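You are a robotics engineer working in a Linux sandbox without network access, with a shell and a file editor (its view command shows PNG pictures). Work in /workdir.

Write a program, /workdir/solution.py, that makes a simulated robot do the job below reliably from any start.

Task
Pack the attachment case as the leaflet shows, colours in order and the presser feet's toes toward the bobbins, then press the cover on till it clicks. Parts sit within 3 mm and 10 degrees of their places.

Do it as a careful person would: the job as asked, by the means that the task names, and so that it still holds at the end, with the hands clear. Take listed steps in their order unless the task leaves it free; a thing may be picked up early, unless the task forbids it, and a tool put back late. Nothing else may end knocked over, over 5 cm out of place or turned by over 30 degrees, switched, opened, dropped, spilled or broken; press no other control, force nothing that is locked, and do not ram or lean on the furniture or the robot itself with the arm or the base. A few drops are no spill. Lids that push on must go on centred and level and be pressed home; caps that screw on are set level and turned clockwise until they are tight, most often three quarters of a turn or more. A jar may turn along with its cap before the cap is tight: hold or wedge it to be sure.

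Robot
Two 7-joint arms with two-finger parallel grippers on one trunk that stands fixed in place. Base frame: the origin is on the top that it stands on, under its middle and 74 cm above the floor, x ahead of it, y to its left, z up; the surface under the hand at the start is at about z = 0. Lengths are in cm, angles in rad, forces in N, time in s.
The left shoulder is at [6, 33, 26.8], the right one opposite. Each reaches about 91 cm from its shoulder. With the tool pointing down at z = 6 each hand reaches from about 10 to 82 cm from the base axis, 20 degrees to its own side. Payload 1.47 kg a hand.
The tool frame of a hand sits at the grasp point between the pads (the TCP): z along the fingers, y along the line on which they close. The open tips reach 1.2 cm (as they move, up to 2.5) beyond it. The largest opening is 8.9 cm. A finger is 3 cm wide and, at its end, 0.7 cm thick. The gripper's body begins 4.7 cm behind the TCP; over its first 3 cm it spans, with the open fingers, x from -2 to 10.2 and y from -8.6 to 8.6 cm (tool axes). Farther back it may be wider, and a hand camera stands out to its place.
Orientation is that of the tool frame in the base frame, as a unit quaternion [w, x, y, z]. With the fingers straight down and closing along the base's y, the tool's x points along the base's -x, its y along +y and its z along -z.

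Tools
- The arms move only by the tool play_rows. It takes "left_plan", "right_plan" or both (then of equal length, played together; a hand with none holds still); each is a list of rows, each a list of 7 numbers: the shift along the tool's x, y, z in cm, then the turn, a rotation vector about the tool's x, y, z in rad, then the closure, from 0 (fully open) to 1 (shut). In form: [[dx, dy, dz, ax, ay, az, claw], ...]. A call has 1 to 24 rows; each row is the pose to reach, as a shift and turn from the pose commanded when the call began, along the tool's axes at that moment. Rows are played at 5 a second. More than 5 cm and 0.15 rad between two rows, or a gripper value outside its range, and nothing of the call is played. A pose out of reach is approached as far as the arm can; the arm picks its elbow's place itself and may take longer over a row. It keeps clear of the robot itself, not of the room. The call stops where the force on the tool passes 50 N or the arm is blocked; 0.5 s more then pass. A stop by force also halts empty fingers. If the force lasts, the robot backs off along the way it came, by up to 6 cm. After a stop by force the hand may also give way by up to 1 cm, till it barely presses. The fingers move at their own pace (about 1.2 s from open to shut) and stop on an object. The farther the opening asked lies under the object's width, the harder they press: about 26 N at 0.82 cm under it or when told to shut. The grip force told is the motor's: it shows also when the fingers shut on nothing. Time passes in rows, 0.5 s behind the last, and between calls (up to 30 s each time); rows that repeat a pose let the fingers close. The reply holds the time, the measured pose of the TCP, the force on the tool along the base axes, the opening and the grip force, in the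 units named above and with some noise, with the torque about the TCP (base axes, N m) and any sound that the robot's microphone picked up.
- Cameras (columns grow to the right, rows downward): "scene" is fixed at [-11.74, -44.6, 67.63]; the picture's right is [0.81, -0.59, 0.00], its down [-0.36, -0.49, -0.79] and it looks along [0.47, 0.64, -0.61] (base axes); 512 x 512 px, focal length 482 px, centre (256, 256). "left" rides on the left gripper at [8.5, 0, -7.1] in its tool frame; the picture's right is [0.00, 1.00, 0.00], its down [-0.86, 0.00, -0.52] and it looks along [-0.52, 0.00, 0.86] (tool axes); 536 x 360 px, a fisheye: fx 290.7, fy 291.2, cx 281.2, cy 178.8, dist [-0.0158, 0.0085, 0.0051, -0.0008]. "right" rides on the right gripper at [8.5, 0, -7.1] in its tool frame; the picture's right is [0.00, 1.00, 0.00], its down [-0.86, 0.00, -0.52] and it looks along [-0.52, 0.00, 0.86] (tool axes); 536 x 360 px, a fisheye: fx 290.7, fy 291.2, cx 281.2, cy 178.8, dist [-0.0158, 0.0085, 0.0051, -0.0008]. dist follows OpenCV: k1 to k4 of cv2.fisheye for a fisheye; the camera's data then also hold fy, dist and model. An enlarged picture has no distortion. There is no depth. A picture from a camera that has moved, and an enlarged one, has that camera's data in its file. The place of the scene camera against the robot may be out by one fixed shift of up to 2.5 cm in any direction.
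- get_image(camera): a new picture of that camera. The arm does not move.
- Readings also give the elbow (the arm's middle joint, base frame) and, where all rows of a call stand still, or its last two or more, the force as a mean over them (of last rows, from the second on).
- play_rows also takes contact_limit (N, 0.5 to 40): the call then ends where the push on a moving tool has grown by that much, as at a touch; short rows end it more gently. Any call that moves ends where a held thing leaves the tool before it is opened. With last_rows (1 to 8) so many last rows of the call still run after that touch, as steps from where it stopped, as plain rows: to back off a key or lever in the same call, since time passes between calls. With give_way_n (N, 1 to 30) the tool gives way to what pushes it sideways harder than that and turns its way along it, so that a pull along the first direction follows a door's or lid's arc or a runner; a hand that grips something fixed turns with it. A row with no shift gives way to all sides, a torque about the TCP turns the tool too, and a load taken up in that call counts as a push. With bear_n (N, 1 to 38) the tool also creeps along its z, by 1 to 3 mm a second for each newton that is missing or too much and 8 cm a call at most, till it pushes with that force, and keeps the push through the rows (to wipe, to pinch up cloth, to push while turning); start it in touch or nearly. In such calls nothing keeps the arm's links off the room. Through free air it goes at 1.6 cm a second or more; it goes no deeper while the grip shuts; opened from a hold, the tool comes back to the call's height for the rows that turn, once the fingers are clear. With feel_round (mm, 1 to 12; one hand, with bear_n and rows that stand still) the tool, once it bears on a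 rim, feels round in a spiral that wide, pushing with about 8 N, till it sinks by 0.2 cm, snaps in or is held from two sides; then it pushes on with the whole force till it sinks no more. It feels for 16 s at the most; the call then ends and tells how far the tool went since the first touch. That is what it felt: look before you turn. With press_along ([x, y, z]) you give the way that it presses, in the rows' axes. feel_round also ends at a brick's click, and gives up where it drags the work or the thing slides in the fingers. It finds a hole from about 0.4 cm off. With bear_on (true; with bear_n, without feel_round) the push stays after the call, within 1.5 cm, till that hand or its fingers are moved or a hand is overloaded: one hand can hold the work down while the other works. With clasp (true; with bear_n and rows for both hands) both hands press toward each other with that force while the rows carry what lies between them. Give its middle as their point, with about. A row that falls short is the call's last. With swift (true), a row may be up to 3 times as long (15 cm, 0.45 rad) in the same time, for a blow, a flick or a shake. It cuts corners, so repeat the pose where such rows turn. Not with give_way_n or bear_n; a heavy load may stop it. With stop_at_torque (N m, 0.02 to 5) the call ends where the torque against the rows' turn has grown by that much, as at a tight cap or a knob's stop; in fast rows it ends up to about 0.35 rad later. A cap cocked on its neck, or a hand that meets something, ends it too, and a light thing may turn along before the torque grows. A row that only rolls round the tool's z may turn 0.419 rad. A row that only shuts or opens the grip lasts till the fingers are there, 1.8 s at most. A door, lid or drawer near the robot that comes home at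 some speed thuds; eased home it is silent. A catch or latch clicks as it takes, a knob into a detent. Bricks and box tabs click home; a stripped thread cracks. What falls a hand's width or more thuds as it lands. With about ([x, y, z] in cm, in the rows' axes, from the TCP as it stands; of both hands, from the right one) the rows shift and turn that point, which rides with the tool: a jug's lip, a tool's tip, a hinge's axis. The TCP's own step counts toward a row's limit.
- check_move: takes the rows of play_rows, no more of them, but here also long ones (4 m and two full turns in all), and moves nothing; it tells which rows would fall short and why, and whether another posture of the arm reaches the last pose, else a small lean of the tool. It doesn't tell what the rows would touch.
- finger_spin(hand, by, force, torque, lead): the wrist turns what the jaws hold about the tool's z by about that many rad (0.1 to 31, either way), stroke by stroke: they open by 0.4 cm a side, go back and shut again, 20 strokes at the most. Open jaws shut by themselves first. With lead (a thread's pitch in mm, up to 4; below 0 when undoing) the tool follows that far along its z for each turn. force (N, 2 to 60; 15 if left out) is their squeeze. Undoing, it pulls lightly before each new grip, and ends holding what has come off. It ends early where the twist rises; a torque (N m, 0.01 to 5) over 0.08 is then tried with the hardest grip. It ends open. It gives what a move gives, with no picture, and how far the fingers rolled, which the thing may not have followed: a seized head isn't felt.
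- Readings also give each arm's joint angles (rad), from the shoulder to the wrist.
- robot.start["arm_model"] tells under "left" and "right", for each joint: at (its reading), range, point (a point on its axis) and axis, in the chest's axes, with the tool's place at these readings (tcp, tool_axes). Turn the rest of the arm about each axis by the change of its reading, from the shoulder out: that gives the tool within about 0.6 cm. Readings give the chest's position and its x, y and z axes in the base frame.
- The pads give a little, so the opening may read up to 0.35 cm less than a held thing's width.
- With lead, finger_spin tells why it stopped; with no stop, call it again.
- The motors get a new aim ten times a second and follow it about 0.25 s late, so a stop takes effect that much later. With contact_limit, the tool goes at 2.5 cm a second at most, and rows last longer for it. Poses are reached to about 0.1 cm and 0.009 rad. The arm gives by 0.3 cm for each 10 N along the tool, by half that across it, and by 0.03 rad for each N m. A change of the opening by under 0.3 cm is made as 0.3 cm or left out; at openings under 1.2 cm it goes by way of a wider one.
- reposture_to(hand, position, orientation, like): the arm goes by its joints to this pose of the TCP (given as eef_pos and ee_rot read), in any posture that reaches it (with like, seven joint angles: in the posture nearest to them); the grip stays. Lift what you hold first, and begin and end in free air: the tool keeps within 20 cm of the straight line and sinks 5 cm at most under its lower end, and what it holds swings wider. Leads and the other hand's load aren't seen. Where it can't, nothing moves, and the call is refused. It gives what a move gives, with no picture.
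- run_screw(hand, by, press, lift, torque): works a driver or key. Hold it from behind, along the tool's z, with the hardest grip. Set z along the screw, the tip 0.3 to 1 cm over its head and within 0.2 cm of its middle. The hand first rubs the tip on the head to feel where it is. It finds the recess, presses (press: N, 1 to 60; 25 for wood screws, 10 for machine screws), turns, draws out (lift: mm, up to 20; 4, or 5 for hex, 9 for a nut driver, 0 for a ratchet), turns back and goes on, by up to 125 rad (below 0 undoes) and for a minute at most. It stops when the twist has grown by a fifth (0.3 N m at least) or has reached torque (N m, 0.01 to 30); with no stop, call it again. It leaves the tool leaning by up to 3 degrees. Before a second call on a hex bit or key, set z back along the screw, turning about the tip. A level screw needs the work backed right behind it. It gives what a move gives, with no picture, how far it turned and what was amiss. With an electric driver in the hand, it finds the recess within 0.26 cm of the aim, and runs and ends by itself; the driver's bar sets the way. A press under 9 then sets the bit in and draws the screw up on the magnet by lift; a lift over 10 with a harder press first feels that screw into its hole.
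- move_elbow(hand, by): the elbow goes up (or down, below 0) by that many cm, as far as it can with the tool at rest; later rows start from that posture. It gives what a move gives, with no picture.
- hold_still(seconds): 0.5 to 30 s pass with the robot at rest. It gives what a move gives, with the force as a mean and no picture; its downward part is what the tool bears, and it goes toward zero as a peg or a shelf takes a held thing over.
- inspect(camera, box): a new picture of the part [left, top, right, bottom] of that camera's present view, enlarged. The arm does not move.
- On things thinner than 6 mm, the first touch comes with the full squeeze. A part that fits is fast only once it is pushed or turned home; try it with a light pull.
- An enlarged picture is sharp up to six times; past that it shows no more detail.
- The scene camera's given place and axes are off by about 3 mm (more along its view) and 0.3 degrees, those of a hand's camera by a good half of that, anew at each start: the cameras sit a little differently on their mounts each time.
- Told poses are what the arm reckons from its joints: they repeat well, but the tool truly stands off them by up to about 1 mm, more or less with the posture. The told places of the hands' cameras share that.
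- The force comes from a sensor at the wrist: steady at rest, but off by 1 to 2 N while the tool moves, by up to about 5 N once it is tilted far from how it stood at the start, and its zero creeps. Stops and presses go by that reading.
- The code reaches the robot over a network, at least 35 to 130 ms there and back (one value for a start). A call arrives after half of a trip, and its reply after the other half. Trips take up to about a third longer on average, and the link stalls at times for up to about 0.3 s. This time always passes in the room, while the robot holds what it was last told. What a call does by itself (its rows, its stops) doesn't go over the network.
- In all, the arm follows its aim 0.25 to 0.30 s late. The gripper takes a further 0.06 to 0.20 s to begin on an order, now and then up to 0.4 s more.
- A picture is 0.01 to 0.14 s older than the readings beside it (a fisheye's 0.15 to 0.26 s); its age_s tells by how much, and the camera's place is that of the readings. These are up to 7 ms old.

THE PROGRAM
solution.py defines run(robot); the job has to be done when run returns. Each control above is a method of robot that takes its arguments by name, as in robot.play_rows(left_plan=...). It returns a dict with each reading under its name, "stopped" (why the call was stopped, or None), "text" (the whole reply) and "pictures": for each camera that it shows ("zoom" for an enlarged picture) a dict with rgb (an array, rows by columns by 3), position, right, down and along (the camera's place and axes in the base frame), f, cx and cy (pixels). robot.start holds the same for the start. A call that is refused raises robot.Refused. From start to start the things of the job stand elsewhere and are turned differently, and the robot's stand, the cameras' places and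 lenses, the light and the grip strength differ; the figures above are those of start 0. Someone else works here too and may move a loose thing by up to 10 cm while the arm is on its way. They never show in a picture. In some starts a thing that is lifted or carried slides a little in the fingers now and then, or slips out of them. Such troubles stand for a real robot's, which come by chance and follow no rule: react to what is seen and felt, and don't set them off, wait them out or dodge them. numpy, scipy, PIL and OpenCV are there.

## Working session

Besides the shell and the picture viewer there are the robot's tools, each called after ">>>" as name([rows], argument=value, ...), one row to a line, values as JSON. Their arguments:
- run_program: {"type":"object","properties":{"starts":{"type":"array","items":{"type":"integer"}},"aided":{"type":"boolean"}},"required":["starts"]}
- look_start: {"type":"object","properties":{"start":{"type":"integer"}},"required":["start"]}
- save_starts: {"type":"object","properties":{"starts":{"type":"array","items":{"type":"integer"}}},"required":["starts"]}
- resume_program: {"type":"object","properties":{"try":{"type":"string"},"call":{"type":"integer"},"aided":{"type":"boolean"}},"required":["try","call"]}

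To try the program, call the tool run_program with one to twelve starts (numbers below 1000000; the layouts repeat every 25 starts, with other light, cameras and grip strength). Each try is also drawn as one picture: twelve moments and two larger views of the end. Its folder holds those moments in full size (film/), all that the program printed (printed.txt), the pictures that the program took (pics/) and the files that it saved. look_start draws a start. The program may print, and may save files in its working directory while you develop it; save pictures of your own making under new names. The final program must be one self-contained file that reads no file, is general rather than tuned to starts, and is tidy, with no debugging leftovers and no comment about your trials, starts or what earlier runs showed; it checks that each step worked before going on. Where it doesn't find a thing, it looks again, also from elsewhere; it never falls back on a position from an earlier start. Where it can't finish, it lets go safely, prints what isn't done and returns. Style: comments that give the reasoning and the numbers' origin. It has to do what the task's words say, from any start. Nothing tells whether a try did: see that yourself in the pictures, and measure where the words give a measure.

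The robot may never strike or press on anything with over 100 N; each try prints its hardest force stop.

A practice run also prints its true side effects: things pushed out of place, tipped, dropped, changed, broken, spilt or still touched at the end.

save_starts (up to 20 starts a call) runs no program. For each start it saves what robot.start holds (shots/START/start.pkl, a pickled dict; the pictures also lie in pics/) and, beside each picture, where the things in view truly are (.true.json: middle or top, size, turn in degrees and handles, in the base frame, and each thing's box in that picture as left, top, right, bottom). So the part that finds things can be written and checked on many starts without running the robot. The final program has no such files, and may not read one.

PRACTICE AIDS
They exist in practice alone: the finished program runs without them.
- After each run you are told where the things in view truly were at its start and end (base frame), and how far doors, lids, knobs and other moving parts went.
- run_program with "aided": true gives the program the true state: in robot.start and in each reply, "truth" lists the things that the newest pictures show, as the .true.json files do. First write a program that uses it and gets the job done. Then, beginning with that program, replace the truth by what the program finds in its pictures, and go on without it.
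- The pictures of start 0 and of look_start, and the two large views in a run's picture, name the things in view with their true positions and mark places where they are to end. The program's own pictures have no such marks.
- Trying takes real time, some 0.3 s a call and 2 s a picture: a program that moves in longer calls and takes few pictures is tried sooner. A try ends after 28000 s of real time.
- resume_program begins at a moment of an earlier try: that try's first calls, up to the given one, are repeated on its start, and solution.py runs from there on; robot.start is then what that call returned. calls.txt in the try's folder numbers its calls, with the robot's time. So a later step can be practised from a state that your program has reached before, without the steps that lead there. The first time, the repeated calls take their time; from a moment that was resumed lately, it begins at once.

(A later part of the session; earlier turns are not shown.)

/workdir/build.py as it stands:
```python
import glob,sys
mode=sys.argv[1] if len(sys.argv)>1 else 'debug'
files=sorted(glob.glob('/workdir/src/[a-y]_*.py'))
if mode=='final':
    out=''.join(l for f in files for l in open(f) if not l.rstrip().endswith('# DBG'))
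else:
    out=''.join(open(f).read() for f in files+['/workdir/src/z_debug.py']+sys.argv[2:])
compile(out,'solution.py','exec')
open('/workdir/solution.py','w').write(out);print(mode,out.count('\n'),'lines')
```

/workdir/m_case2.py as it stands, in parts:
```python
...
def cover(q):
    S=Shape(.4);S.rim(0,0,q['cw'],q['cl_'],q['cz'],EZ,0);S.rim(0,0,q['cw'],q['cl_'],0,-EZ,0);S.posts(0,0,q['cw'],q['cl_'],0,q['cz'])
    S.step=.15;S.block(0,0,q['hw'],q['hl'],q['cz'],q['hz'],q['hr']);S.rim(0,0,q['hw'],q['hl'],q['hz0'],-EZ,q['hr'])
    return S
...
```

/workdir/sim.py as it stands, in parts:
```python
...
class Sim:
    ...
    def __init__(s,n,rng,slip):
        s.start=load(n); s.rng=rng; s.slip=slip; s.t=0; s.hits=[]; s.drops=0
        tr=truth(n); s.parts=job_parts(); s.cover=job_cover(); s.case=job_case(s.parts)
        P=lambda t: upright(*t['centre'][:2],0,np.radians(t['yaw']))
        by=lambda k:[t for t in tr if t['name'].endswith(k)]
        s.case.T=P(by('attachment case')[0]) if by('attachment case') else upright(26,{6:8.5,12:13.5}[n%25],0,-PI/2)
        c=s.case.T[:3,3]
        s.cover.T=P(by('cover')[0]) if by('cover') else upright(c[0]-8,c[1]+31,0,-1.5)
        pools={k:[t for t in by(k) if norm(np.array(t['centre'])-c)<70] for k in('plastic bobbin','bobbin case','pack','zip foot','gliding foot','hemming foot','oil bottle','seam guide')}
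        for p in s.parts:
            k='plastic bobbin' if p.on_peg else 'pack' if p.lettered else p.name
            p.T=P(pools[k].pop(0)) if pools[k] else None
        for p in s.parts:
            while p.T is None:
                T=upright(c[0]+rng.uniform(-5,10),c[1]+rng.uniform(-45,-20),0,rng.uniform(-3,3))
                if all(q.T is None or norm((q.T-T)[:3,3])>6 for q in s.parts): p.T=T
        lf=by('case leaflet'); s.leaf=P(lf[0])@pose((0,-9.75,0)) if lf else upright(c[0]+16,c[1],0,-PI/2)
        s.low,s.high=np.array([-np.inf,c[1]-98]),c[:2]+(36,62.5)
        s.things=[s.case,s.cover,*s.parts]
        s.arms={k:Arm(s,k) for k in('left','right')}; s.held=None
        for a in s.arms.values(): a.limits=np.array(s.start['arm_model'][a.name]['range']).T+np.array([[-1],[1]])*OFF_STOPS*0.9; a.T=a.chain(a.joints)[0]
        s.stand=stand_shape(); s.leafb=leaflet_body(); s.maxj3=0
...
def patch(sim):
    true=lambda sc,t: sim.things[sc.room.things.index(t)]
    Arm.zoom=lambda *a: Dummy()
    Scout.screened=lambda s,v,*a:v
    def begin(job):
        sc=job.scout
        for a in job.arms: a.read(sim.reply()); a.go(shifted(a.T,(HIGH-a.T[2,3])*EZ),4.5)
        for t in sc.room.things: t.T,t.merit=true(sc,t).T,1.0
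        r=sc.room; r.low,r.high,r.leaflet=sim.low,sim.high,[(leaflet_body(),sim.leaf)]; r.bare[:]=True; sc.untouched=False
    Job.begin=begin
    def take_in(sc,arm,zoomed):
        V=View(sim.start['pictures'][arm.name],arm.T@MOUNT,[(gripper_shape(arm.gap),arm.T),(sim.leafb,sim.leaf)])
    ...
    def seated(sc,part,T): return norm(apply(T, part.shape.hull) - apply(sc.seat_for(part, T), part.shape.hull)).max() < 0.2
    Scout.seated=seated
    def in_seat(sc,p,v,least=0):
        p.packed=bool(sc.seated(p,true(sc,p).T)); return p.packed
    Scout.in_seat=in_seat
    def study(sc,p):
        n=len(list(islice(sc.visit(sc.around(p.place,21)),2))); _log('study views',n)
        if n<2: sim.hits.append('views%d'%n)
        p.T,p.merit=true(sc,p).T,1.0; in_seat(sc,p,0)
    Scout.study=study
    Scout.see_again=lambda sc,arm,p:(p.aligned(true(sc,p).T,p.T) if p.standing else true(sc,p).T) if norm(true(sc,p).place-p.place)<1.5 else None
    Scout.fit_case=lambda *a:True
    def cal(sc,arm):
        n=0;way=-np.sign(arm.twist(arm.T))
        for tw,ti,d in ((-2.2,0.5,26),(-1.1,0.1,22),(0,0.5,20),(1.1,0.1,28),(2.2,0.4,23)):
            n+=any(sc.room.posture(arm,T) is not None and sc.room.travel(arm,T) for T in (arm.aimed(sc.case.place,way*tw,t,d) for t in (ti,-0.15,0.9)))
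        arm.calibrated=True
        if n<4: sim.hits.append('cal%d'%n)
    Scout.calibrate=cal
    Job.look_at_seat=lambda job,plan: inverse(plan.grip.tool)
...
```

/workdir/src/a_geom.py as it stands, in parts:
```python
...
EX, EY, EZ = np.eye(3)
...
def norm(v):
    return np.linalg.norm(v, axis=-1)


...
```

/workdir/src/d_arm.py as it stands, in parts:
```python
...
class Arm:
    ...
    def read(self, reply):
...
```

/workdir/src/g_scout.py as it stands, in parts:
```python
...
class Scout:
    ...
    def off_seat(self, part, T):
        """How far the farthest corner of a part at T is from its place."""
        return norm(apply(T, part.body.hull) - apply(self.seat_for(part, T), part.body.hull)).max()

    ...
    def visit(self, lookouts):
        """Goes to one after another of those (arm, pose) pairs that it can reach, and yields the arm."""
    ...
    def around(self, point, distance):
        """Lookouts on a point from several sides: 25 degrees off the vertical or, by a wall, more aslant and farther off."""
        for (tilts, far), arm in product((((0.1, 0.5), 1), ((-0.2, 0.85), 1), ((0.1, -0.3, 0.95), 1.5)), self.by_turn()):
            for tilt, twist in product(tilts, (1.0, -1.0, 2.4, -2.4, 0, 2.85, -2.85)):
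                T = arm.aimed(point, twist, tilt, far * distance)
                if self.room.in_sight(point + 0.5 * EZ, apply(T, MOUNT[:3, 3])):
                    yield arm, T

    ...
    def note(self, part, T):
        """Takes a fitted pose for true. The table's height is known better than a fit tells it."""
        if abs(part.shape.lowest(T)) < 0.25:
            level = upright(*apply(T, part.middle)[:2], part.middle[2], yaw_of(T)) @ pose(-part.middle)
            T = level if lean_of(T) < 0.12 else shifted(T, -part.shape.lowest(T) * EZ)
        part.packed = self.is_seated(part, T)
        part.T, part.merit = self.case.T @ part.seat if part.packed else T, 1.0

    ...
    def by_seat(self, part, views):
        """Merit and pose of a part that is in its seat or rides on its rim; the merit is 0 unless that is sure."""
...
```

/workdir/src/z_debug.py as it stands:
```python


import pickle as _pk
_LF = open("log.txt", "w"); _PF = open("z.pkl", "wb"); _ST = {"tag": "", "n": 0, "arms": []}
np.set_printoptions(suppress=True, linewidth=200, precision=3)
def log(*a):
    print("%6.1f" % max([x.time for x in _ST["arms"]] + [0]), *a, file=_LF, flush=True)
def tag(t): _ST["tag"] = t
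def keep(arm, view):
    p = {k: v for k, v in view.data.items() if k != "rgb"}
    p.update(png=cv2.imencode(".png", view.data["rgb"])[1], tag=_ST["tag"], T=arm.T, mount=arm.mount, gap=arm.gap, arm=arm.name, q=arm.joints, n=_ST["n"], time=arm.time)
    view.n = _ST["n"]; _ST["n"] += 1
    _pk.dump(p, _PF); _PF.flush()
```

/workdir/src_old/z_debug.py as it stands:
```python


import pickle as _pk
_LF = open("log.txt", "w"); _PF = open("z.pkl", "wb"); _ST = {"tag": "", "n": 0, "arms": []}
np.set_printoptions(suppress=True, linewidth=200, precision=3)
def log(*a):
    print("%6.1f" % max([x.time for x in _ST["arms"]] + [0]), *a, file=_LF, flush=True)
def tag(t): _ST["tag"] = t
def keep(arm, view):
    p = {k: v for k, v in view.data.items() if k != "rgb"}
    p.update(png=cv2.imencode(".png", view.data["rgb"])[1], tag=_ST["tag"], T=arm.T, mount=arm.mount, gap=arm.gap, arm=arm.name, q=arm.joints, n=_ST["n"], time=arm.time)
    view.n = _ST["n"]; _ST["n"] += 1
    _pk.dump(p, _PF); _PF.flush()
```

```bash
cd /workdir && python - <<'EOF'
s=open('sim.py').read()
s=s.replace("c[:2]+(36,62.5)","c[:2]+(37.5,64.5)")
s=s.replace("""    def in_seat(sc,p,v,least=0):
        p.packed=bool(sc.seated(p,true(sc,p).T)); return p.packed
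    Scout.in_seat=in_seat""","""    def by_seat(sc,p,v):
        T=true(sc,p).T; return float(sc.off_seat(p,T)<0.8),T
    Scout.by_seat=by_seat
    def study_cover(sc):
        n=len(list(islice(sc.visit(sc.around(sc.cover.last_seen*(1,1,0)+7*EZ,30)),2)))
        if n<2: sim.hits.append('cviews%d'%n)
        if norm((sim.cover.place-sc.cover.last_seen)[:2])>6: return False
        sc.cover.T,sc.cover.merit=sim.cover.T,1.0; return True
    Scout.study_cover=study_cover""")
s=s.replace("p.T,p.merit=true(sc,p).T,1.0; in_seat(sc,p,0)","sc.note(p,true(sc,p).T)")
s=s.replace("Scout.fit_case=lambda *a:True","Scout.fit_case=lambda *a,**k:True")
s=s.replace("Scout.screened=lambda s,v,*a:v","Scout.screened=lambda s,v,*a:v")
open('sim.py','w').write(s)
EOF
(python sim.py 0 0 0 1 2 3 4 5 6 7 8 9 10 11 12 > v/s1.txt 2>&1 &) ; python sim.py 0 0 13 14 15 16 17 18 19 20 21 22 23 24 > v/s2.txt 2>&1; sleep 20; cat v/s1.txt v/s2.txt | cut -c1-200
```

```text
0 0 ok t 249 cpu 9 steps 15 max 2 drops 0 puts 0 failopt 0 parks 4 j3 0.8 top 7.2 mis 0 
1 0 ok t 281 cpu 11 steps 16 max 2 drops 0 puts 1 failopt 0 parks 5 j3 1.0 top 7.2 mis 0 
2 0 ok t 230 cpu 8 steps 15 max 2 drops 0 puts 0 failopt 0 parks 2 j3 0.8 top 7.1 mis 0 
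3 0 ok t 334 cpu 29 steps 19 max 2 drops 0 puts 4 failopt 6 parks 6 j3 1.3 top 10.4 mis 0 
4 0 ok t 285 cpu 15 steps 18 max 2 drops 0 puts 3 failopt 0 parks 3 j3 1.3 top 7.1 mis 0 
5 0 ok t 258 cpu 9 steps 15 max 2 drops 0 puts 0 failopt 0 parks 3 j3 0.8 top 7.0 mis 0 
6 0 ok t 290 cpu 21 steps 18 max 2 drops 0 puts 3 failopt 8 parks 4 j3 1.1 top 7.1 mis 0 
7 0 ok t 284 cpu 21 steps 17 max 2 drops 0 puts 2 failopt 4 parks 5 j3 0.8 top 7.2 mis 0 
8 0 ok t 283 cpu 11 steps 16 max 2 drops 0 puts 1 failopt 0 parks 5 j3 0.8 top 7.2 mis 0 
9 0 ok t 297 cpu 12 steps 16 max 2 drops 0 puts 1 failopt 0 parks 6 j3 1.0 top 7.4 mis 0 
10 0 ok t 260 cpu 14 steps 16 max 2 drops 0 puts 1 failopt 0 parks 4 j3 0.9 top 7.0 mis 0 
13 0 ok t 265 cpu 9 steps 15 max 2 drops 0 puts 0 failopt 0 parks 5 j3 1.0 top 7.3 mis 0 
14 0 ok t 302 cpu 14 steps 17 max 2 drops 0 puts 2 failopt 0 parks 5 j3 0.8 top 7.3 mis 0 
15 0 ok t 261 cpu 9 steps 15 max 2 drops 0 puts 0 failopt 0 parks 4 j3 1.0 top 7.2 mis 0 
16 0 ok t 264 cpu 11 steps 16 max 2 drops 0 puts 1 failopt 0 parks 3 j3 0.8 top 7.3 mis 0 
17 0 ok t 234 cpu 10 steps 16 max 2 drops 0 puts 1 failopt 0 parks 2 j3 1.3 top 7.0 mis 0 
18 0 ok t 276 cpu 12 steps 16 max 2 drops 0 puts 1 failopt 2 parks 4 j3 0.9 top 7.3 mis 0 
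19 0 ok t 295 cpu 13 steps 17 max 2 drops 0 puts 2 failopt 0 parks 5 j3 1.1 top 7.1 mis 0 
20 0 ok t 259 cpu 8 steps 15 max 2 drops 0 puts 0 failopt 0 parks 4 j3 1.0 top 7.2 mis 0 
21 0 ok t 275 cpu 12 steps 17 max 2 drops 0 puts 2 failopt 0 parks 3 j3 1.1 top 7.1 mis 0 
22 0 ok t 278 cpu 9 steps 15 max 2 drops 0 puts 0 failopt 0 parks 6 j3 0.9 top 7.0 mis 0 
23 0 ok t 286 cpu 18 steps 17 max 2 drops 0 puts 2 failopt 8 parks 4 j3 1.1 top 7.1 mis 0 
24 0 ok t 284 cpu 17 steps 18 max 2 drops 0 puts 3 failopt 0 parks 3 j3 1.0 top 7.3 mis 0 
```

```bash
cd /workdir && cat v/s1.txt | tail -2 | cut -c1-200; python build.py debug
```

```text
10 0 ok t 260 cpu 14 steps 16 max 2 drops 0 puts 1 failopt 0 parks 4 j3 0.9 top 7.0 mis 0 
11 0 ok t 238 cpu 10 steps 16 max 2 drops 0 puts 1 failopt 0 parks 2 j3 1.3 top 7.0 mis 0 
debug 2401 lines
```

>>> run_program(starts=[14,21,3,6,9,12,23,24])

```text
start 14: the program ran to its end; ended at 628 s after 422 calls; force stops 0; side effects: none; picture: runs/023_start14/film.png
truly, at the start (base frame, cm): plastic bobbin middle [26.2, -3.0, 0.5], turned -59.0 degrees; plastic bobbin middle [37.0, -18.6, 0.5], turned 60.0 degrees; plastic bobbin middle [20.5, -4.9, 0.5], turned 140.0 degrees; plastic bobbin middle [30.5, -12.4, 0.5], turned 10.0 degrees; bobbin case middle [41.3, -9.5, 0.7], turned -73.0 degrees; bobbin case middle [56.5, -7.5, 0.7], turned 53.0 degrees; zip foot middle [5.3, 23.2, 1.2], turned 69.0 degrees; gliding foot middle [42.6, -0.6, 1.2], turned -142.0 degrees; hemming foot middle [49.0, -12.5, 1.2], turned 20.0 degrees; needle pack middle [52.6, 0.6, 0.8], turned 78.0 degrees; needle pack middle [35.6, -0.6, 0.8], turned -40.0 degrees; oil bottle middle [22.5, 1.8, 2.1], turned 34.0 degrees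; seam guide middle [24.2, -13.6, 0.8], turned -3.0 degrees; clear cover middle [20.5, 50.8, 3.5], turned -50.0 degrees; case leaflet middle [51.5, 32.5, 13.3], turned -86.0 degrees; attachment case middle [26.0, 23.5, 1.3], turned -90.0 degrees
truly, at the end (base frame, cm): plastic bobbin middle [21.5, 31.0, 2.1], turned -58.0 degrees; plastic bobbin middle [21.5, 27.4, 2.1], turned 151.0 degrees; plastic bobbin middle [21.5, 23.9, 2.1], turned 141.0 degrees; plastic bobbin middle [21.5, 20.3, 2.1], turned 10.0 degrees; bobbin case middle [25.7, 16.1, 1.9], turned -90.0 degrees; bobbin case middle [21.7, 16.2, 1.9], turned 90.0 degrees; zip foot middle [25.8, 31.3, 2.4], turned -90.0 degrees; gliding foot middle [25.8, 27.6, 2.4], turned -90.0 degrees; hemming foot middle [25.8, 24.0, 2.4], turned -90.0 degrees; needle pack middle [30.4, 29.9, 2.0], turned 90.0 degrees; needle pack middle [30.4, 23.7, 2.0], turned -90.0 degrees; oil bottle middle [30.0, 16.5, 3.3], turned 34.0 degrees; seam guide middle [25.9, 20.1, 2.0], turned 90.0 degrees; clear cover middle [26.0, 23.5, 4.5], turned -90.0 degrees; winder leaflet middle [32.9, -60.0, 13.3], turned -90.0 degrees; scrap tray middle [9.0, -79.5, 1.3], turned -90.0 degrees
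All parts are packed, and the cover has clicked home.

start 21: the program ran to its end; ended at 635 s after 421 calls; force stops 0; side effects: none; picture: runs/023_start21/film.png
truly, at the start (base frame, cm): plastic bobbin middle [21.9, -19.1, 0.5], turned 105.0 degrees; plastic bobbin middle [44.2, -30.4, 0.5], turned 74.0 degrees; plastic bobbin middle [64.3, -44.0, 0.5], turned 113.0 degrees; plastic bobbin middle [15.5, -28.7, 0.5], turned -155.0 degrees; bobbin case middle [38.6, -64.5, 0.7], turned -13.0 degrees; bobbin case middle [20.8, -49.8, 0.7], turned 99.0 degrees; zip foot middle [47.9, -25.8, 1.2], turned -123.0 degrees; gliding foot middle [24.5, -9.3, 1.2], turned 138.0 degrees; hemming foot middle [28.6, -35.0, 1.2], turned 123.0 degrees; needle pack middle [40.4, -57.6, 0.8], turned 64.0 degrees; needle pack middle [32.9, -41.3, 0.8], turned -10.0 degrees; oil bottle middle [50.5, -31.7, 2.1], turned -31.0 degrees; seam guide middle [38.3, -33.5, 0.8], turned 127.0 degrees; clear cover middle [19.9, 7.2, 3.5], turned 11.0 degrees; case leaflet middle [57.3, -0.3, 13.3], turned -84.0 degrees; attachment case middle [36.0, -16.5, 1.3], turned -90.0 degrees
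truly, at the end (base frame, cm): plastic bobbin middle [31.4, -9.1, 2.1], turned 106.0 degrees; plastic bobbin middle [31.5, -12.7, 2.1], turned 75.0 degrees; plastic bobbin middle [31.5, -16.3, 2.1], turned 113.0 degrees; plastic bobbin middle [31.5, -19.9, 2.1], turned -158.0 degrees; bobbin case middle [31.7, -24.0, 1.9], turned 90.0 degrees; bobbin case middle [35.7, -23.9, 1.9], turned -90.0 degrees; zip foot middle [35.8, -8.9, 2.4], turned -90.0 degrees; gliding foot middle [35.8, -12.5, 2.4], turned -90.0 degrees; hemming foot middle [35.8, -16.1, 2.4], turned -90.0 degrees; needle pack middle [40.4, -10.2, 2.0], turned 90.0 degrees; needle pack middle [40.4, -16.3, 2.0], turned 90.0 degrees; oil bottle middle [40.0, -23.6, 3.3], turned -31.0 degrees; seam guide middle [35.7, -20.0, 2.0], turned 90.0 degrees; clear cover middle [36.0, -16.6, 4.5], turned -90.0 degrees; felt washer middle [5.5, -83.2, 1.9], turned -90.0 degrees
bobbin case: it slipped out of the fingers
orange needle pack: it slipped out of the fingers
orange needle pack: it is not where it was
All parts are packed, and the cover has clicked home.

start 3: the program ran to its end; ended at 656 s after 421 calls; force stops 0; side effects: none; picture: runs/023_start3/film.png
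truly, at the start (base frame, cm): plastic bobbin middle [9.2, -19.4, 0.5], turned 35.0 degrees; plastic bobbin middle [36.8, -36.1, 0.5], turned 25.0 degrees; plastic bobbin middle [40.6, -55.4, 0.5], turned -89.0 degrees; plastic bobbin middle [54.4, -36.9, 0.5], turned -165.0 degrees; bobbin case middle [19.3, -41.0, 0.7], turned 99.0 degrees; bobbin case middle [40.0, -44.4, 0.7], turned 173.0 degrees; zip foot middle [31.5, -38.8, 1.2], turned -19.0 degrees; gliding foot middle [22.7, -34.6, 1.2], turned -65.0 degrees; hemming foot middle [49.5, -34.7, 1.2], turned -122.0 degrees; needle pack middle [33.6, -29.1, 0.8], turned 101.0 degrees; needle pack middle [18.7, -2.3, 0.8], turned -136.0 degrees; oil bottle middle [14.6, -21.0, 2.1], turned -59.0 degrees; seam guide middle [25.5, -50.9, 0.8], turned -115.0 degrees; clear cover middle [20.0, 14.5, 3.5], turned 23.0 degrees; case leaflet middle [52.8, -6.6, 13.3], turned -83.0 degrees; attachment case middle [31.0, -11.5, 1.3], turned -90.0 degrees
truly, at the end (base frame, cm): plastic bobbin middle [26.5, -4.0, 2.1], turned 35.0 degrees; plastic bobbin middle [26.5, -7.6, 2.1], turned 113.0 degrees; plastic bobbin middle [26.5, -11.2, 2.1], turned 2.0 degrees; plastic bobbin middle [26.5, -14.8, 2.1], turned -74.0 degrees; bobbin case middle [26.7, -18.9, 1.9], turned -89.0 degrees; bobbin case middle [30.7, -18.9, 1.9], turned 90.0 degrees; zip foot middle [30.9, -3.9, 2.4], turned -90.0 degrees; gliding foot middle [30.8, -7.4, 2.4], turned -90.0 degrees; hemming foot middle [30.8, -11.0, 2.4], turned -90.0 degrees; needle pack middle [35.4, -5.1, 2.0], turned 90.0 degrees; needle pack middle [35.5, -11.3, 2.0], turned -90.0 degrees; oil bottle middle [35.0, -18.5, 3.3], turned -59.0 degrees; seam guide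 middle [30.8, -14.9, 2.0], turned -89.0 degrees; clear cover middle [31.0, -11.5, 4.5], turned -90.0 degrees; winder leaflet middle [37.9, -95.0, 13.3], turned -90.0 degrees
All parts are packed, and the cover has clicked home.

start 6: the program ran to its end; ended at 4196 s after 2028 calls; force stops 0; side effects: none; picture: runs/023_start6/film.png
truly, at the start (base frame, cm): plastic bobbin middle [20.5, -29.7, 0.5], turned -63.0 degrees; plastic bobbin middle [43.0, -11.9, 0.5], turned -100.0 degrees; plastic bobbin middle [40.8, -19.8, 0.5], turned 74.0 degrees; plastic bobbin middle [47.4, -14.5, 0.5], turned -74.0 degrees; bobbin case middle [37.6, -9.7, 0.7], turned -4.0 degrees; bobbin case middle [24.0, -21.1, 0.7], turned 65.0 degrees; zip foot middle [9.8, -4.4, 1.2], turned -120.0 degrees; gliding foot middle [14.4, -14.1, 1.2], turned -160.0 degrees; hemming foot middle [35.8, -23.2, 1.2], turned -85.0 degrees; needle pack middle [30.9, -17.4, 0.8], turned 173.0 degrees; needle pack middle [38.1, 9.8, 0.8], turned 113.0 degrees; oil bottle middle [8.1, -17.4, 2.1], turned 43.0 degrees; seam guide middle [32.1, -7.3, 0.8], turned -75.0 degrees; clear cover middle [27.3, 43.9, 3.5], turned -179.0 degrees; case leaflet middle [51.9, 12.5, 13.3], turned -90.0 degrees; winder leaflet middle [32.9, -75.0, 13.3], turned -90.0 degrees
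truly, at the end (base frame, cm): plastic bobbin middle [24.6, -8.1, 0.5], turned -88.0 degrees; plastic bobbin middle [33.0, -12.7, 0.5], turned -49.0 degrees; plastic bobbin middle [36.4, -15.1, 0.5], turned 75.0 degrees; plastic bobbin middle [28.4, -11.5, 0.5], turned -110.0 degrees; bobbin case middle [22.3, -18.0, 0.7], turned 84.0 degrees; bobbin case middle [18.5, -13.0, 0.7], turned 169.0 degrees; zip foot middle [20.4, -5.5, 1.2], turned -94.0 degrees; gliding foot middle [27.5, -5.1, 1.2], turned -151.0 degrees; hemming foot middle [36.9, -29.0, 1.2], turned -82.0 degrees; needle pack middle [29.5, -18.6, 0.8], turned 147.0 degrees; needle pack middle [23.4, -13.1, 0.8], turned 53.0 degrees; oil bottle middle [35.8, -3.0, 2.1], turned 162.0 degrees; seam guide middle [33.3, -6.6, 0.8], turned -88.0 degrees; clear cover middle [27.3, 43.9, 3.5], turned -179.0 degrees; attachment case middle [26.0, 8.5, 1.3], turned -90.0 degrees; case leaflet middle [51.9, 12.5, 13.3], turned -90.0 degrees
red bobbin: it slipped out of the fingers
green bobbin: no arm can take it where it lies
bobbin case: it has turned in the fingers
bobbin case: no arm can take it where it lies
bobbin case: no arm can take it where it lies
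bobbin case: no arm can take it where it lies
bobbin case: no arm can take it where it lies
bobbin case: no arm can take it where it lies
bobbin case: it has turned in the fingers
bobbin case: it has turned in the fingers
bobbin case: it has turned in the fingers
bobbin case: it has turned in the fingers
bobbin case: it has turned in the fingers
bobbin case: it has turned in the fingers
oil bottle: it has turned in the fingers
oil bottle: it has turned in the fingers
oil bottle: it has turned in the fingers
oil bottle: it has turned in the fingers
oil bottle: it has turned in the fingers
oil bottle: it has turned in the fingers
Not done: red bobbin, yellow bobbin, green bobbin, blue bobbin, zip foot, gliding foot, hemming foot, bobbin case, bobbin case, orange needle pack, purple needle pack, oil bottle, seam guide, cover

start 9: the program ran to its end; ended at 2126 s after 1103 calls; force stops 0; side effects: none; picture: runs/023_start9/film.png
truly, at the start (base frame, cm): plastic bobbin middle [30.6, -41.2, 0.5], turned -51.0 degrees; plastic bobbin middle [37.7, -3.1, 0.5], turned -25.0 degrees; plastic bobbin middle [14.8, -40.0, 0.5], turned 151.0 degrees; plastic bobbin middle [2.8, -12.7, 0.5], turned 163.0 degrees; bobbin case middle [33.9, -16.6, 0.7], turned 23.0 degrees; bobbin case middle [10.1, -9.7, 0.7], turned 3.0 degrees; zip foot middle [40.9, -30.9, 1.2], turned -124.0 degrees; gliding foot middle [37.7, -12.0, 1.2], turned -131.0 degrees; hemming foot middle [8.6, -17.1, 1.2], turned -14.0 degrees; needle pack middle [29.4, -29.7, 0.8], turned 162.0 degrees; needle pack middle [16.0, -12.3, 0.8], turned 163.0 degrees; oil bottle middle [48.8, -32.5, 2.1], turned 160.0 degrees; seam guide middle [26.8, -18.2, 0.8], turned -166.0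 degrees; clear cover middle [28.2, 29.0, 3.5], turned 163.0 degrees; case leaflet middle [52.4, 7.2, 13.3], turned -89.0 degrees; attachment case middle [26.0, 3.5, 1.3], turned -90.0 degrees
truly, at the end (base frame, cm): plastic bobbin middle [21.5, 11.0, 2.1], turned 38.0 degrees; plastic bobbin middle [21.5, 7.4, 2.1], turned -113.0 degrees; plastic bobbin middle [21.5, 3.8, 2.1], turned -104.0 degrees; plastic bobbin middle [23.5, -12.1, 0.5], turned -169.0 degrees; bobbin case middle [21.7, -3.9, 1.9], turned 90.0 degrees; bobbin case middle [25.7, -3.9, 1.9], turned 90.0 degrees; zip foot middle [39.0, -36.6, 1.2], turned -129.0 degrees; gliding foot middle [29.5, -12.1, 1.2], turned -120.0 degrees; hemming foot middle [21.0, -18.0, 1.2], turned -8.0 degrees; needle pack middle [36.6, -26.0, 0.8], turned -167.0 degrees; needle pack middle [30.4, 3.7, 2.0], turned 90.0 degrees; oil bottle middle [47.5, -30.5, 2.1], turned 164.0 degrees; seam guide middle [25.8, 0.1, 2.0], turned -90.0 degrees; clear cover middle [28.2, 29.0, 3.5], turned 163.0 degrees; attachment case middle [26.0, 3.5, 1.3], turned -90.0 degrees; case leaflet middle [52.4, 7.2, 13.3], turned -89.0 degrees
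green bobbin: the jaws did not close on it as they should
Not done: blue bobbin, zip foot, gliding foot, hemming foot, orange needle pack, oil bottle, cover

start 12: the program ran to its end; ended at 554 s after 376 calls; force stops 0; side effects: none; picture: runs/023_start12/film.png
truly, at the start (base frame, cm): plastic bobbin middle [11.5, 4.4, 0.5], turned -3.0 degrees; plastic bobbin middle [38.0, 4.0, 0.5], turned 49.0 degrees; plastic bobbin middle [32.4, -16.3, 0.5], turned -135.0 degrees; plastic bobbin middle [38.6, -31.1, 0.5], turned -132.0 degrees; bobbin case middle [26.7, -33.1, 0.7], turned 82.0 degrees; bobbin case middle [37.3, 22.7, 0.7], turned -63.0 degrees; zip foot middle [29.9, -11.0, 1.2], turned 175.0 degrees; gliding foot middle [20.8, -3.1, 1.2], turned -148.0 degrees; hemming foot middle [25.4, -1.5, 1.2], turned 10.0 degrees; needle pack middle [28.1, -27.5, 0.8], turned 23.0 degrees; needle pack middle [51.0, -18.3, 0.8], turned 170.0 degrees; oil bottle middle [22.2, -8.8, 2.1], turned 78.0 degrees; seam guide middle [38.6, -11.0, 0.8], turned 96.0 degrees; clear cover middle [23.0, 38.9, 3.5], turned 108.0 degrees; case leaflet middle [52.6, 16.8, 13.3], turned -92.0 degrees; winder leaflet middle [32.9, -70.0, 13.3], turned -90.0 degrees
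truly, at the end (base frame, cm): plastic bobbin middle [21.5, 21.0, 2.1], turned 87.0 degrees; plastic bobbin middle [21.5, 17.4, 2.1], turned 49.0 degrees; plastic bobbin middle [21.5, 13.8, 2.1], turned -135.0 degrees; plastic bobbin middle [21.5, 10.2, 2.1], turned -41.0 degrees; bobbin case middle [25.7, 6.1, 1.9], turned 90.0 degrees; bobbin case middle [21.8, 6.1, 1.9], turned -89.0 degrees; zip foot middle [25.8, 21.3, 2.4], turned -90.0 degrees; gliding foot middle [25.8, 17.6, 2.4], turned -90.0 degrees; hemming foot middle [25.8, 14.0, 2.4], turned -90.0 degrees; needle pack middle [30.4, 19.9, 2.0], turned 90.0 degrees; needle pack middle [30.4, 13.7, 2.0], turned -90.0 degrees; oil bottle middle [30.0, 6.5, 3.3], turned 78.0 degrees; seam guide middle [25.8, 10.1, 2.0], turned 90.0 degrees; clear cover middle [23.0, 38.9, 3.5], turned 108.0 degrees; winder leaflet middle [32.9, -70.0, 13.3], turned -90.0 degrees; case leaflet middle [52.6, 16.8, 13.3], turned -92.0 degrees
seam guide: it slipped out of the fingers
cover: no arm can take it where it lies
cover: no arm can take it where it lies
cover: no arm can take it where it lies
cover: no arm can take it where it lies
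Not done: cover

start 23: the program ran to its end; ended at 463 s after 310 calls; force stops 0; side effects: none; picture: runs/023_start23/film.png
truly, at the start (base frame, cm): plastic bobbin middle [23.6, -57.3, 0.5], turned -33.0 degrees; plastic bobbin middle [62.9, -42.1, 0.5], turned 154.0 degrees; plastic bobbin middle [23.9, -52.8, 0.5], turned -74.0 degrees; plastic bobbin middle [35.4, -37.4, 0.5], turned -176.0 degrees; bobbin case middle [40.4, -45.7, 0.7], turned 140.0 degrees; bobbin case middle [64.0, -37.1, 0.7], turned 89.0 degrees; zip foot middle [41.7, -33.8, 1.2], turned 51.0 degrees; gliding foot middle [45.2, -46.0, 1.2], turned -142.0 degrees; hemming foot middle [33.5, -48.5, 1.2], turned 13.0 degrees; needle pack middle [57.5, -43.0, 0.8], turned -179.0 degrees; needle pack middle [21.3, -29.0, 0.8], turned 151.0 degrees; oil bottle middle [40.4, -2.2, 2.1], turned -32.0 degrees; seam guide middle [50.6, -35.7, 0.8], turned -133.0 degrees; clear cover middle [18.1, 9.8, 3.5], turned 15.0 degrees; case leaflet middle [60.2, -7.6, 13.3], turned -90.0 degrees; attachment case middle [36.0, -16.5, 1.3], turned -90.0 degrees
truly, at the end (base frame, cm): plastic bobbin middle [31.4, -9.1, 2.1], turned 52.0 degrees; plastic bobbin middle [31.4, -12.7, 2.1], turned -117.0 degrees; plastic bobbin middle [31.4, -16.3, 2.1], turned 23.0 degrees; plastic bobbin middle [31.4, -19.9, 2.1], turned -176.0 degrees; bobbin case middle [35.6, -24.0, 1.9], turned -90.0 degrees; bobbin case middle [31.6, -24.0, 1.9], turned 90.0 degrees; zip foot middle [35.8, -8.9, 2.4], turned -90.0 degrees; gliding foot middle [35.7, -12.5, 2.4], turned -90.0 degrees; hemming foot middle [35.7, -16.1, 2.4], turned -90.0 degrees; needle pack middle [40.4, -10.1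, 2.0], turned -90.0 degrees; needle pack middle [40.2, -16.5, 2.0], turned 90.0 degrees; oil bottle middle [39.9, -23.6, 3.3], turned -33.0 degrees; seam guide middle [35.7, -19.9, 2.0], turned -90.0 degrees; clear cover middle [35.9, -16.6, 4.5], turned -90.0 degrees; felt washer middle [5.5, -83.2, 1.9], turned -90.0 degrees
red bobbin: the move was stopped: stopped in row 16 (left hand): the arm was blocked (forearm on something outside); the commanded pose is now the measured one
All parts are packed, and the cover has clicked home.

start 24: the program ran to its end; ended at 1180 s after 671 calls; force stops 0; side effects: none; picture: runs/023_start24/film.png
truly, at the start (base frame, cm): plastic bobbin middle [40.0, -15.1, 0.5], turned -138.0 degrees; plastic bobbin middle [15.0, -4.5, 0.5], turned -113.0 degrees; plastic bobbin middle [37.5, 5.7, 0.5], turned -63.0 degrees; plastic bobbin middle [17.2, -29.2, 0.5], turned 63.0 degrees; bobbin case middle [36.3, -9.4, 0.7], turned -103.0 degrees; bobbin case middle [26.8, -23.6, 0.7], turned 0.0 degrees; zip foot middle [32.1, -33.8, 1.2], turned 172.0 degrees; gliding foot middle [38.1, -21.4, 1.2], turned -64.0 degrees; hemming foot middle [29.4, -6.5, 1.2], turned -35.0 degrees; needle pack middle [23.3, -12.5, 0.8], turned -120.0 degrees; needle pack middle [7.9, -2.4, 0.8], turned -65.0 degrees; oil bottle middle [25.3, -37.8, 2.1], turned 132.0 degrees; seam guide middle [10.7, 6.4, 0.8], turned 140.0 degrees; clear cover middle [29.1, 37.3, 3.5], turned 115.0 degrees; case leaflet middle [52.4, 11.9, 13.3], turned -91.0 degrees; attachment case middle [26.0, 8.5, 1.3], turned -90.0 degrees
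truly, at the end (base frame, cm): plastic bobbin middle [21.5, 16.0, 2.1], turned -47.0 degrees; plastic bobbin middle [21.5, 12.4, 2.1], turned -113.0 degrees; plastic bobbin middle [21.5, 8.8, 2.1], turned -67.0 degrees; plastic bobbin middle [21.5, 5.2, 2.1], turned 164.0 degrees; bobbin case middle [25.8, 1.2, 1.9], turned 90.0 degrees; bobbin case middle [21.6, 1.1, 1.9], turned 90.0 degrees; zip foot middle [25.8, 16.1, 2.4], turned -90.0 degrees; gliding foot middle [25.8, 12.5, 2.4], turned -90.0 degrees; hemming foot middle [25.8, 8.9, 2.4], turned -90.0 degrees; needle pack middle [29.0, -12.0, 0.8], turned -105.0 degrees; needle pack middle [30.3, 8.7, 2.0], turned 90.0 degrees; oil bottle middle [30.0, 1.5, 3.3], turned 132.0 degrees; seam guide middle [25.8, 5.1, 2.0], turned 90.0 degrees; clear cover middle [29.1, 37.3, 3.5], turned 115.0 degrees; winder leaflet middle [32.9, -75.0, 13.3], turned -90.0 degrees; case leaflet middle [52.4, 11.9, 13.3], turned -91.0 degrees
purple needle pack: no arm can take it where it lies
seam guide: it slipped out of the fingers
seam guide: it slipped out of the fingers
seam guide: it is not where it was
seam guide: it is not where it was
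Not done: orange needle pack, cover
```

```bash
cd /workdir; for s in 6 9 12 24; do echo "=== $s"; grep -v "^   \|speck\|elbow" runs/023_start$s/log.txt | cut -c1-170 | awk '{k=$2" "$3" "$4; if(k!=p)print; p=k}' | head -32; done
```

```text
=== 6
  42.5 leaflet 0.70236653 [42.377 13.515] -90.40652654901159
  42.5 survey 4 [  -inf -100.5] [63.5  41.52] 
  42.5 clutter 8 (array([  20., -100.,    0.]), array([ 44., -54.,  27.]))
  42.5 == red bobbin [ 20.51 -29.69   0.45]
  53.4 parked right -1.0 40 36.0
  53.4 rollout failed ('room', array([ 6.9, 22.6, 16.1, 26. , 41.8]), array([7.8, 8.5, 8.5, 8.5, 8.5]))
  57.2 case fit 21 0.88 [25.736  8.412  0.005] [-0.001  0.003  0.   ]
  57.2 option left red bobbin cost 3.3 w 2.08 1.4 lean 0.00 put 0.00 twists 1.85 1.98 goal [24.5 -8.   0. ] 16
  62.5 pick fit 22 0.87 [-0.316  0.055  0.03 ] 0.0
  68.4 gripped 2.07 [ 0.002 -0.04   0.016] [0.1 0.  0.4]
  68.4 carry 13 top 2.5
  70.9 left STOP stopped in row 10 (left hand): the held thing left the tool; the commanded pose is now the measured one HEARD None at [ 24.1  -12.75   5.08] gap 1.26 F [
  70.9 DROP red bobbin [ 23.386 -13.472   2.818] 1.26
  72.2 MISHAP red bobbin it slipped out of the fingers
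  72.2 == red bobbin False
  76.1 case fit 24 0.75 [25.934  8.904  0.022] [ 0.001  0.    -0.002]
  76.1 clutter 8 (array([  20., -100.,    0.]), array([ 44., -54.,  27.]))
  85.9 study red bobbin 2 0.55 at [ 22.237 -18.639   0.567] lean 0.03 lowest 0.09
  85.9 == red bobbin [ 22.24 -18.64   0.45]
  92.5 option left red bobbin cost 1.9 w 2.09 1.4 lean 0.00 put -0.00 twists -0.04 -0.00 goal [24.  -7.5  0. ] 12
  95.8 pick fit 30 0.85 [ 0.202 -0.051  0.022] -0.0
 101.0 gripped 2.07 [ 0.034  0.    -0.013] [0.1 0.  0.2]
 101.0 carry 9 top 2.5
 106.0 set down [ 0.017 -0.056  0.015] lean 0.00 fall 0.01
 109.1 == red bobbin [24.02 -7.56  0.45]
 109.1 rollout failed ('room', array([25.8, 25.3,  5.6, 18.2, 20.1]), array([8.5, 8.5, 8.5, 8.5, 8.5]))
 109.1 no route right [ 27.6 -66.7  36.1] [28.8  9.4 16.9] [-0.464 -0.291 -0.447  1.925 -0.126  1.482  0.117]
 109.1 rollout failed ('room', array([32.1, 25.3, -3.4, 30.3, 20. ]), array([8.5, 8.5, 8.5, 8.5, 8.5]))
 109.1 no route right [ 27.6 -66.7  36.1] [18.9  7.6 15.5] [-0.464 -0.291 -0.447  1.925 -0.126  1.482  0.117]
 109.1 rollout failed ('room', array([32.5, 25.3, -2.8, 26.5, 19.5]), array([8.5, 8.5, 8.5, 8.5, 8.5]))
 109.1 no route right [ 27.6 -66.7  36.1] [24.9 10.2 13.2] [-0.464 -0.291 -0.447  1.925 -0.126  1.482  0.117]
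 109.1 rollout failed ('room', array([27.2, 25.3, -4.3, 29.8, 19.4]), array([8.5, 8.5, 8.5, 8.5, 8.5]))
=== 9
  41.4 cover fit 0.64 [28.417 28.855  0.035] [-0.003  0.003  2.835]
  53.0 leaflet 0.7247883 [42.788  6.713] -88.86794176191982
  53.0 survey 4 [  -inf -107.5] [63.5 41.5] 
  53.0 clutter 8 (array([  20. , -106.5,    0. ]), array([ 44., -59.,  27.]))
  53.0 == red bobbin [ 30.56 -41.56   0.45]
  58.3 case fit 24 0.85 [25.912  3.427  0.072] [-0.003 -0.    -0.003]
  63.1 case fit 25 0.81 [26.034  3.444  0.048] [ 0.    -0.001 -0.002]
  66.2 case fit 26 0.82 [26.038  3.561  0.047] [ 0.    -0.001 -0.002]
  69.4 case fit 27 0.84 [25.94   3.612  0.081] [ 0.002  0.    -0.001]
  72.5 case fit 28 0.86 [25.884  3.562  0.084] [-0.002  0.003 -0.001]
  72.5 mount 5 [-0.054  0.008  0.093 -0.002 -0.    -0.    25.946  3.506 -0.004 -1.572] [0.126 0.215 0.555 0.272 0.389 0.259]
  72.5 rollout failed ('ik', 41, 47, array([ 0.41, -0.96,  0.27,  3.07,  0.26,  1.02,  1.57]))
  72.5 option right red bobbin cost 0.0 w 2.10 1.4 lean 0.00 put 0.00 twists -1.76 -1.75 goal [21.5 10.8  1.8] 48
  88.9 pick fit 29 0.85 [ 0.063  0.351 -0.002] -0.0
  95.1 gripped 1.96 [ 0.013 -0.052 -0.016] [-0.1  0.4  0.6]
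  95.1 carry 25 top 4.8
 101.8 case fit 30 0.85 [25.925  3.458  0.034] [-0.004  0.    -0.001]
 101.8 held fit 31 0.89 [-0.011 -0.003 -0.135] [-0. -0.  0.]
 107.2 probe red bobbin short 0.05 side [-0.024 -0.003] [0.3 0.  0.4]
 110.2 in seat red bobbin 32 0.95 0.03
 110.2 == yellow bobbin [37.63 -3.23  0.46]
 112.1 rollout failed ('ik', 15, 32, array([ 1.14, -0.91,  0.17,  3.08,  0.16,  0.98, -0.  ]))
 112.1 option right yellow bobbin cost 2.9 w 2.10 1.4 lean 0.00 put 0.00 twists 2.39 0.36 goal [21.4  7.4  1.6] 32
 120.4 pick fit 33 0.89 [0.068 0.136 0.013] -0.0
 126.0 gripped 1.93 [-0.004 -0.004 -0.016] [-0.3  0.3  0.5]
 126.0 carry 16 top 4.6
 130.1 case fit 34 0.83 [25.932  3.48  -0.036] [-0.001 -0.002  0.001]
 130.1 held fit 35 0.85 [ 0.019 -0.004 -0.005] [ 0.    -0.003  0.   ]
 135.5 probe yellow bobbin short 0.09 side [-0.032  0.02 ] [-0.3  0.1  0.8]
 138.5 in seat yellow bobbin 36 1.00 0.06
 138.5 == green bobbin [ 14.92 -40.02   0.45]
 142.0 option right green bobbin cost 4.6 w 2.08 1.4 lean 0.50 put -0.50 twists 0.14 -0.00 goal [ 35.5 -42.5   0. ] 25
=== 12
  42.6 leaflet 0.7889361 [42.94  17.175] -91.84128547846505
  42.6 survey 4 [-inf -98.] [63.5  41.51] 
  42.6 clutter 6 (array([ 20. , -97.5,   0. ]), array([ 44. , -48.5,  27. ]))
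  42.6 == red bobbin [11.7   4.31  0.45]
  51.1 case fit 22 0.88 [26.043 13.601  0.008] [ 0.001  0.003 -0.001]
  55.2 case fit 23 0.85 [25.93  13.584  0.061] [-0.001  0.004 -0.001]
  58.1 case fit 24 0.83 [25.959 13.458  0.059] [-0.003  0.     0.002]
  62.3 case fit 25 0.86 [25.972 13.396  0.024] [-0.003 -0.001 -0.001]
  62.3 rollout failed ('room', array([25.9, 25.3,  7.1, 20.2, 22.4]), array([8.5, 8.5, 8.5, 8.5, 8.5]))
  62.3 no route right [23.2 16.8 18.7] [27.7 13.8 14.2] [ 0.824  0.204  0.407  1.944  0.01   0.956 -1.047]
  65.6 case fit 26 0.85 [26.042 13.414  0.032] [ 0.    -0.003 -0.   ]
  65.6 mount 5 [ 0.083 -0.002  0.018  0.003 -0.    -0.    26.    13.491 -0.007 -1.571] [0.672 0.942 0.699 0.362 0.161 0.394]
  65.6 option right red bobbin cost 1.0 w 2.10 1.4 lean 0.00 put 0.00 twists -1.42 0.28 goal [21.6 20.9  1.4] 28
  73.2 pick fit 27 0.89 [-0.233  0.134  0.007] 0.0
  78.3 gripped 2.08 [-0.006  0.009 -0.033] [0.  0.3 0.4]
  78.3 carry 16 top 4.4
  84.2 case fit 28 0.79 [25.975 13.439  0.016] [-0.    -0.001 -0.001]
  84.2 held fit 29 0.86 [-0.036 -0.006 -0.003] [-0.    -0.004  0.   ]
  89.3 probe red bobbin short 0.02 side [-0.012  0.024] [0.  0.2 0.8]
  92.1 in seat red bobbin 30 1.00 0.04
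  92.1 == yellow bobbin [38.09  3.83  0.45]
  94.7 rollout failed ('room', array([20.6, 20.7,  5.6, 13.1, 22.4]), array([8.5, 8.5, 8.5, 8.5, 8.5]))
  94.7 no route right [21.5 20.9 11.1] [38.1  3.8  7.2] [ 0.972  0.456  0.36   1.817 -0.195  0.902 -0.154]
  94.7 option right yellow bobbin cost 1.9 w 2.10 1.4 lean 0.00 put 0.00 twists 2.29 0.30 goal [21.5 17.3  1.6] None
  94.7 rollout failed ('room', array([20.6, 20.7,  5.6, 13.1, 22.4]), array([8.5, 8.5, 8.5, 8.5, 8.5]))
  94.7 no route right [21.5 20.9 11.1] [38.1  3.8  7.2] [ 0.972  0.456  0.36   1.817 -0.195  0.902 -0.154]
  94.7 option right yellow bobbin cost 3.8 w 2.10 1.4 lean 0.00 put 0.00 twists 1.76 -0.23 goal [21.5 17.3  1.6] None
  94.7 rollout failed ('room', array([20.6, 20.7,  5.6, 13.1, 22.4]), array([8.5, 8.5, 8.5, 8.5, 8.5]))
  94.7 no route right [21.5 20.9 11.1] [38.1  3.8  7.2] [ 0.972  0.456  0.36   1.817 -0.195  0.902 -0.154]
  94.7 option right yellow bobbin cost 4.5 w 2.10 1.4 lean 0.00 put 0.00 twists 2.29 1.87 goal [21.5 17.3  1.6] None
  94.7 rollout failed ('room', array([20.6, 20.7,  5.5, 13.1, 22.4]), array([8.5, 8.5, 8.5, 8.5, 8.5]))
  94.7 no route right [21.5 20.9 11.1] [38.1  3.8  7.2] [ 0.972  0.456  0.36   1.817 -0.195  0.902 -0.154]
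=== 24
  42.6 leaflet 0.7776092 [42.668 11.794] -90.8205398216829
  42.6 survey 4 [ -inf -102.] [63.5 41.5] 
  42.6 clutter 12 (array([  20. , -101.5,    0. ]), array([ 60., -54.,  27.]))
  42.6 == red bobbin [ 39.9  -15.21   0.46]
  48.2 case fit 21 0.88 [25.864  8.492 -0.086] [ 0.     0.004 -0.002]
  52.5 case fit 22 0.83 [26.014  8.361 -0.075] [-0.004  0.001 -0.002]
  55.5 case fit 23 0.83 [26.123  8.408 -0.064] [-0.001 -0.003 -0.   ]
  58.6 case fit 24 0.88 [26.117  8.558 -0.092] [ 0.    -0.003 -0.001]
  58.6 rollout failed ('room', array([29.6, 25.3,  6.7, 19.8, 27.3]), array([8.5, 8.5, 8.5, 8.5, 8.5]))
  58.6 no route right [23.5 11.8 18.6] [27.9  8.9 14.1] [ 0.382  0.072  0.792  2.121  0.051  0.925 -1.08 ]
  61.8 case fit 25 0.87 [26.008  8.657 -0.096] [ 0.003 -0.001  0.   ]
  61.8 mount 5 [-0.096  0.019 -0.043  0.001 -0.002 -0.002 26.005  8.506 -0.045 -1.571] [0.833 0.734 0.501 0.368 0.32  0.242]
  61.8 option right red bobbin cost 0.5 w 2.10 1.4 lean 0.00 put 0.00 twists -2.05 -1.26 goal [21.4 15.8  1.7] 44
  73.2 pick fit 26 0.84 [ 0.09   0.125 -0.017] -0.0
  78.5 gripped 2.08 [-0.014 -0.022 -0.016] [-0.2  0.   0.6]
  78.5 carry 18 top 4.8
  83.0 case fit 27 0.82 [26.009  8.514 -0.047] [-0.005  0.002  0.002]
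  83.0 held fit 28 0.86 [-0.006 -0.027  0.006] [0.    0.001 0.   ]
  88.4 probe red bobbin short 0.08 side [0.09  0.029] [-0.2  0.2  0.8]
  91.2 in seat red bobbin 29 0.98 0.04
  91.2 == yellow bobbin [14.85 -4.7   0.45]
  93.9 option right yellow bobbin cost 0.5 w 2.10 1.4 lean 0.00 put 0.00 twists 0.30 0.33 goal [21.5 12.4  1.5] 16
  99.9 pick fit 30 0.89 [ 0.152  0.192 -0.01 ] 0.0
 105.3 gripped 1.92 [ 0.016  0.034 -0.002] [-0.4  0.3  0.6]
 105.3 carry 11 top 4.5
 108.4 case fit 31 0.83 [26.007  8.474 -0.076] [-0.002 -0.003  0.002]
 108.4 held fit 32 0.85 [ 0.02  -0.023  0.003] [0.    0.001 0.   ]
 113.4 probe yellow bobbin short 0.13 side [0.011 0.019] [-0.4  0.8  0.8]
 116.2 in seat yellow bobbin 33 1.00 0.07
 116.2 == green bobbin [37.36  5.67  0.46]
 117.9 rollout failed ('room', array([25.7, 20.7,  5.4, 13.8, 27.3]), array([8.5, 8.5, 8.5, 8.5, 8.5]))
 117.9 no route right [21.5 12.3 11. ] [37.4  5.7  7.2] [ 0.709  0.222  0.546  2.168 -0.164  0.789 -0.209]
```

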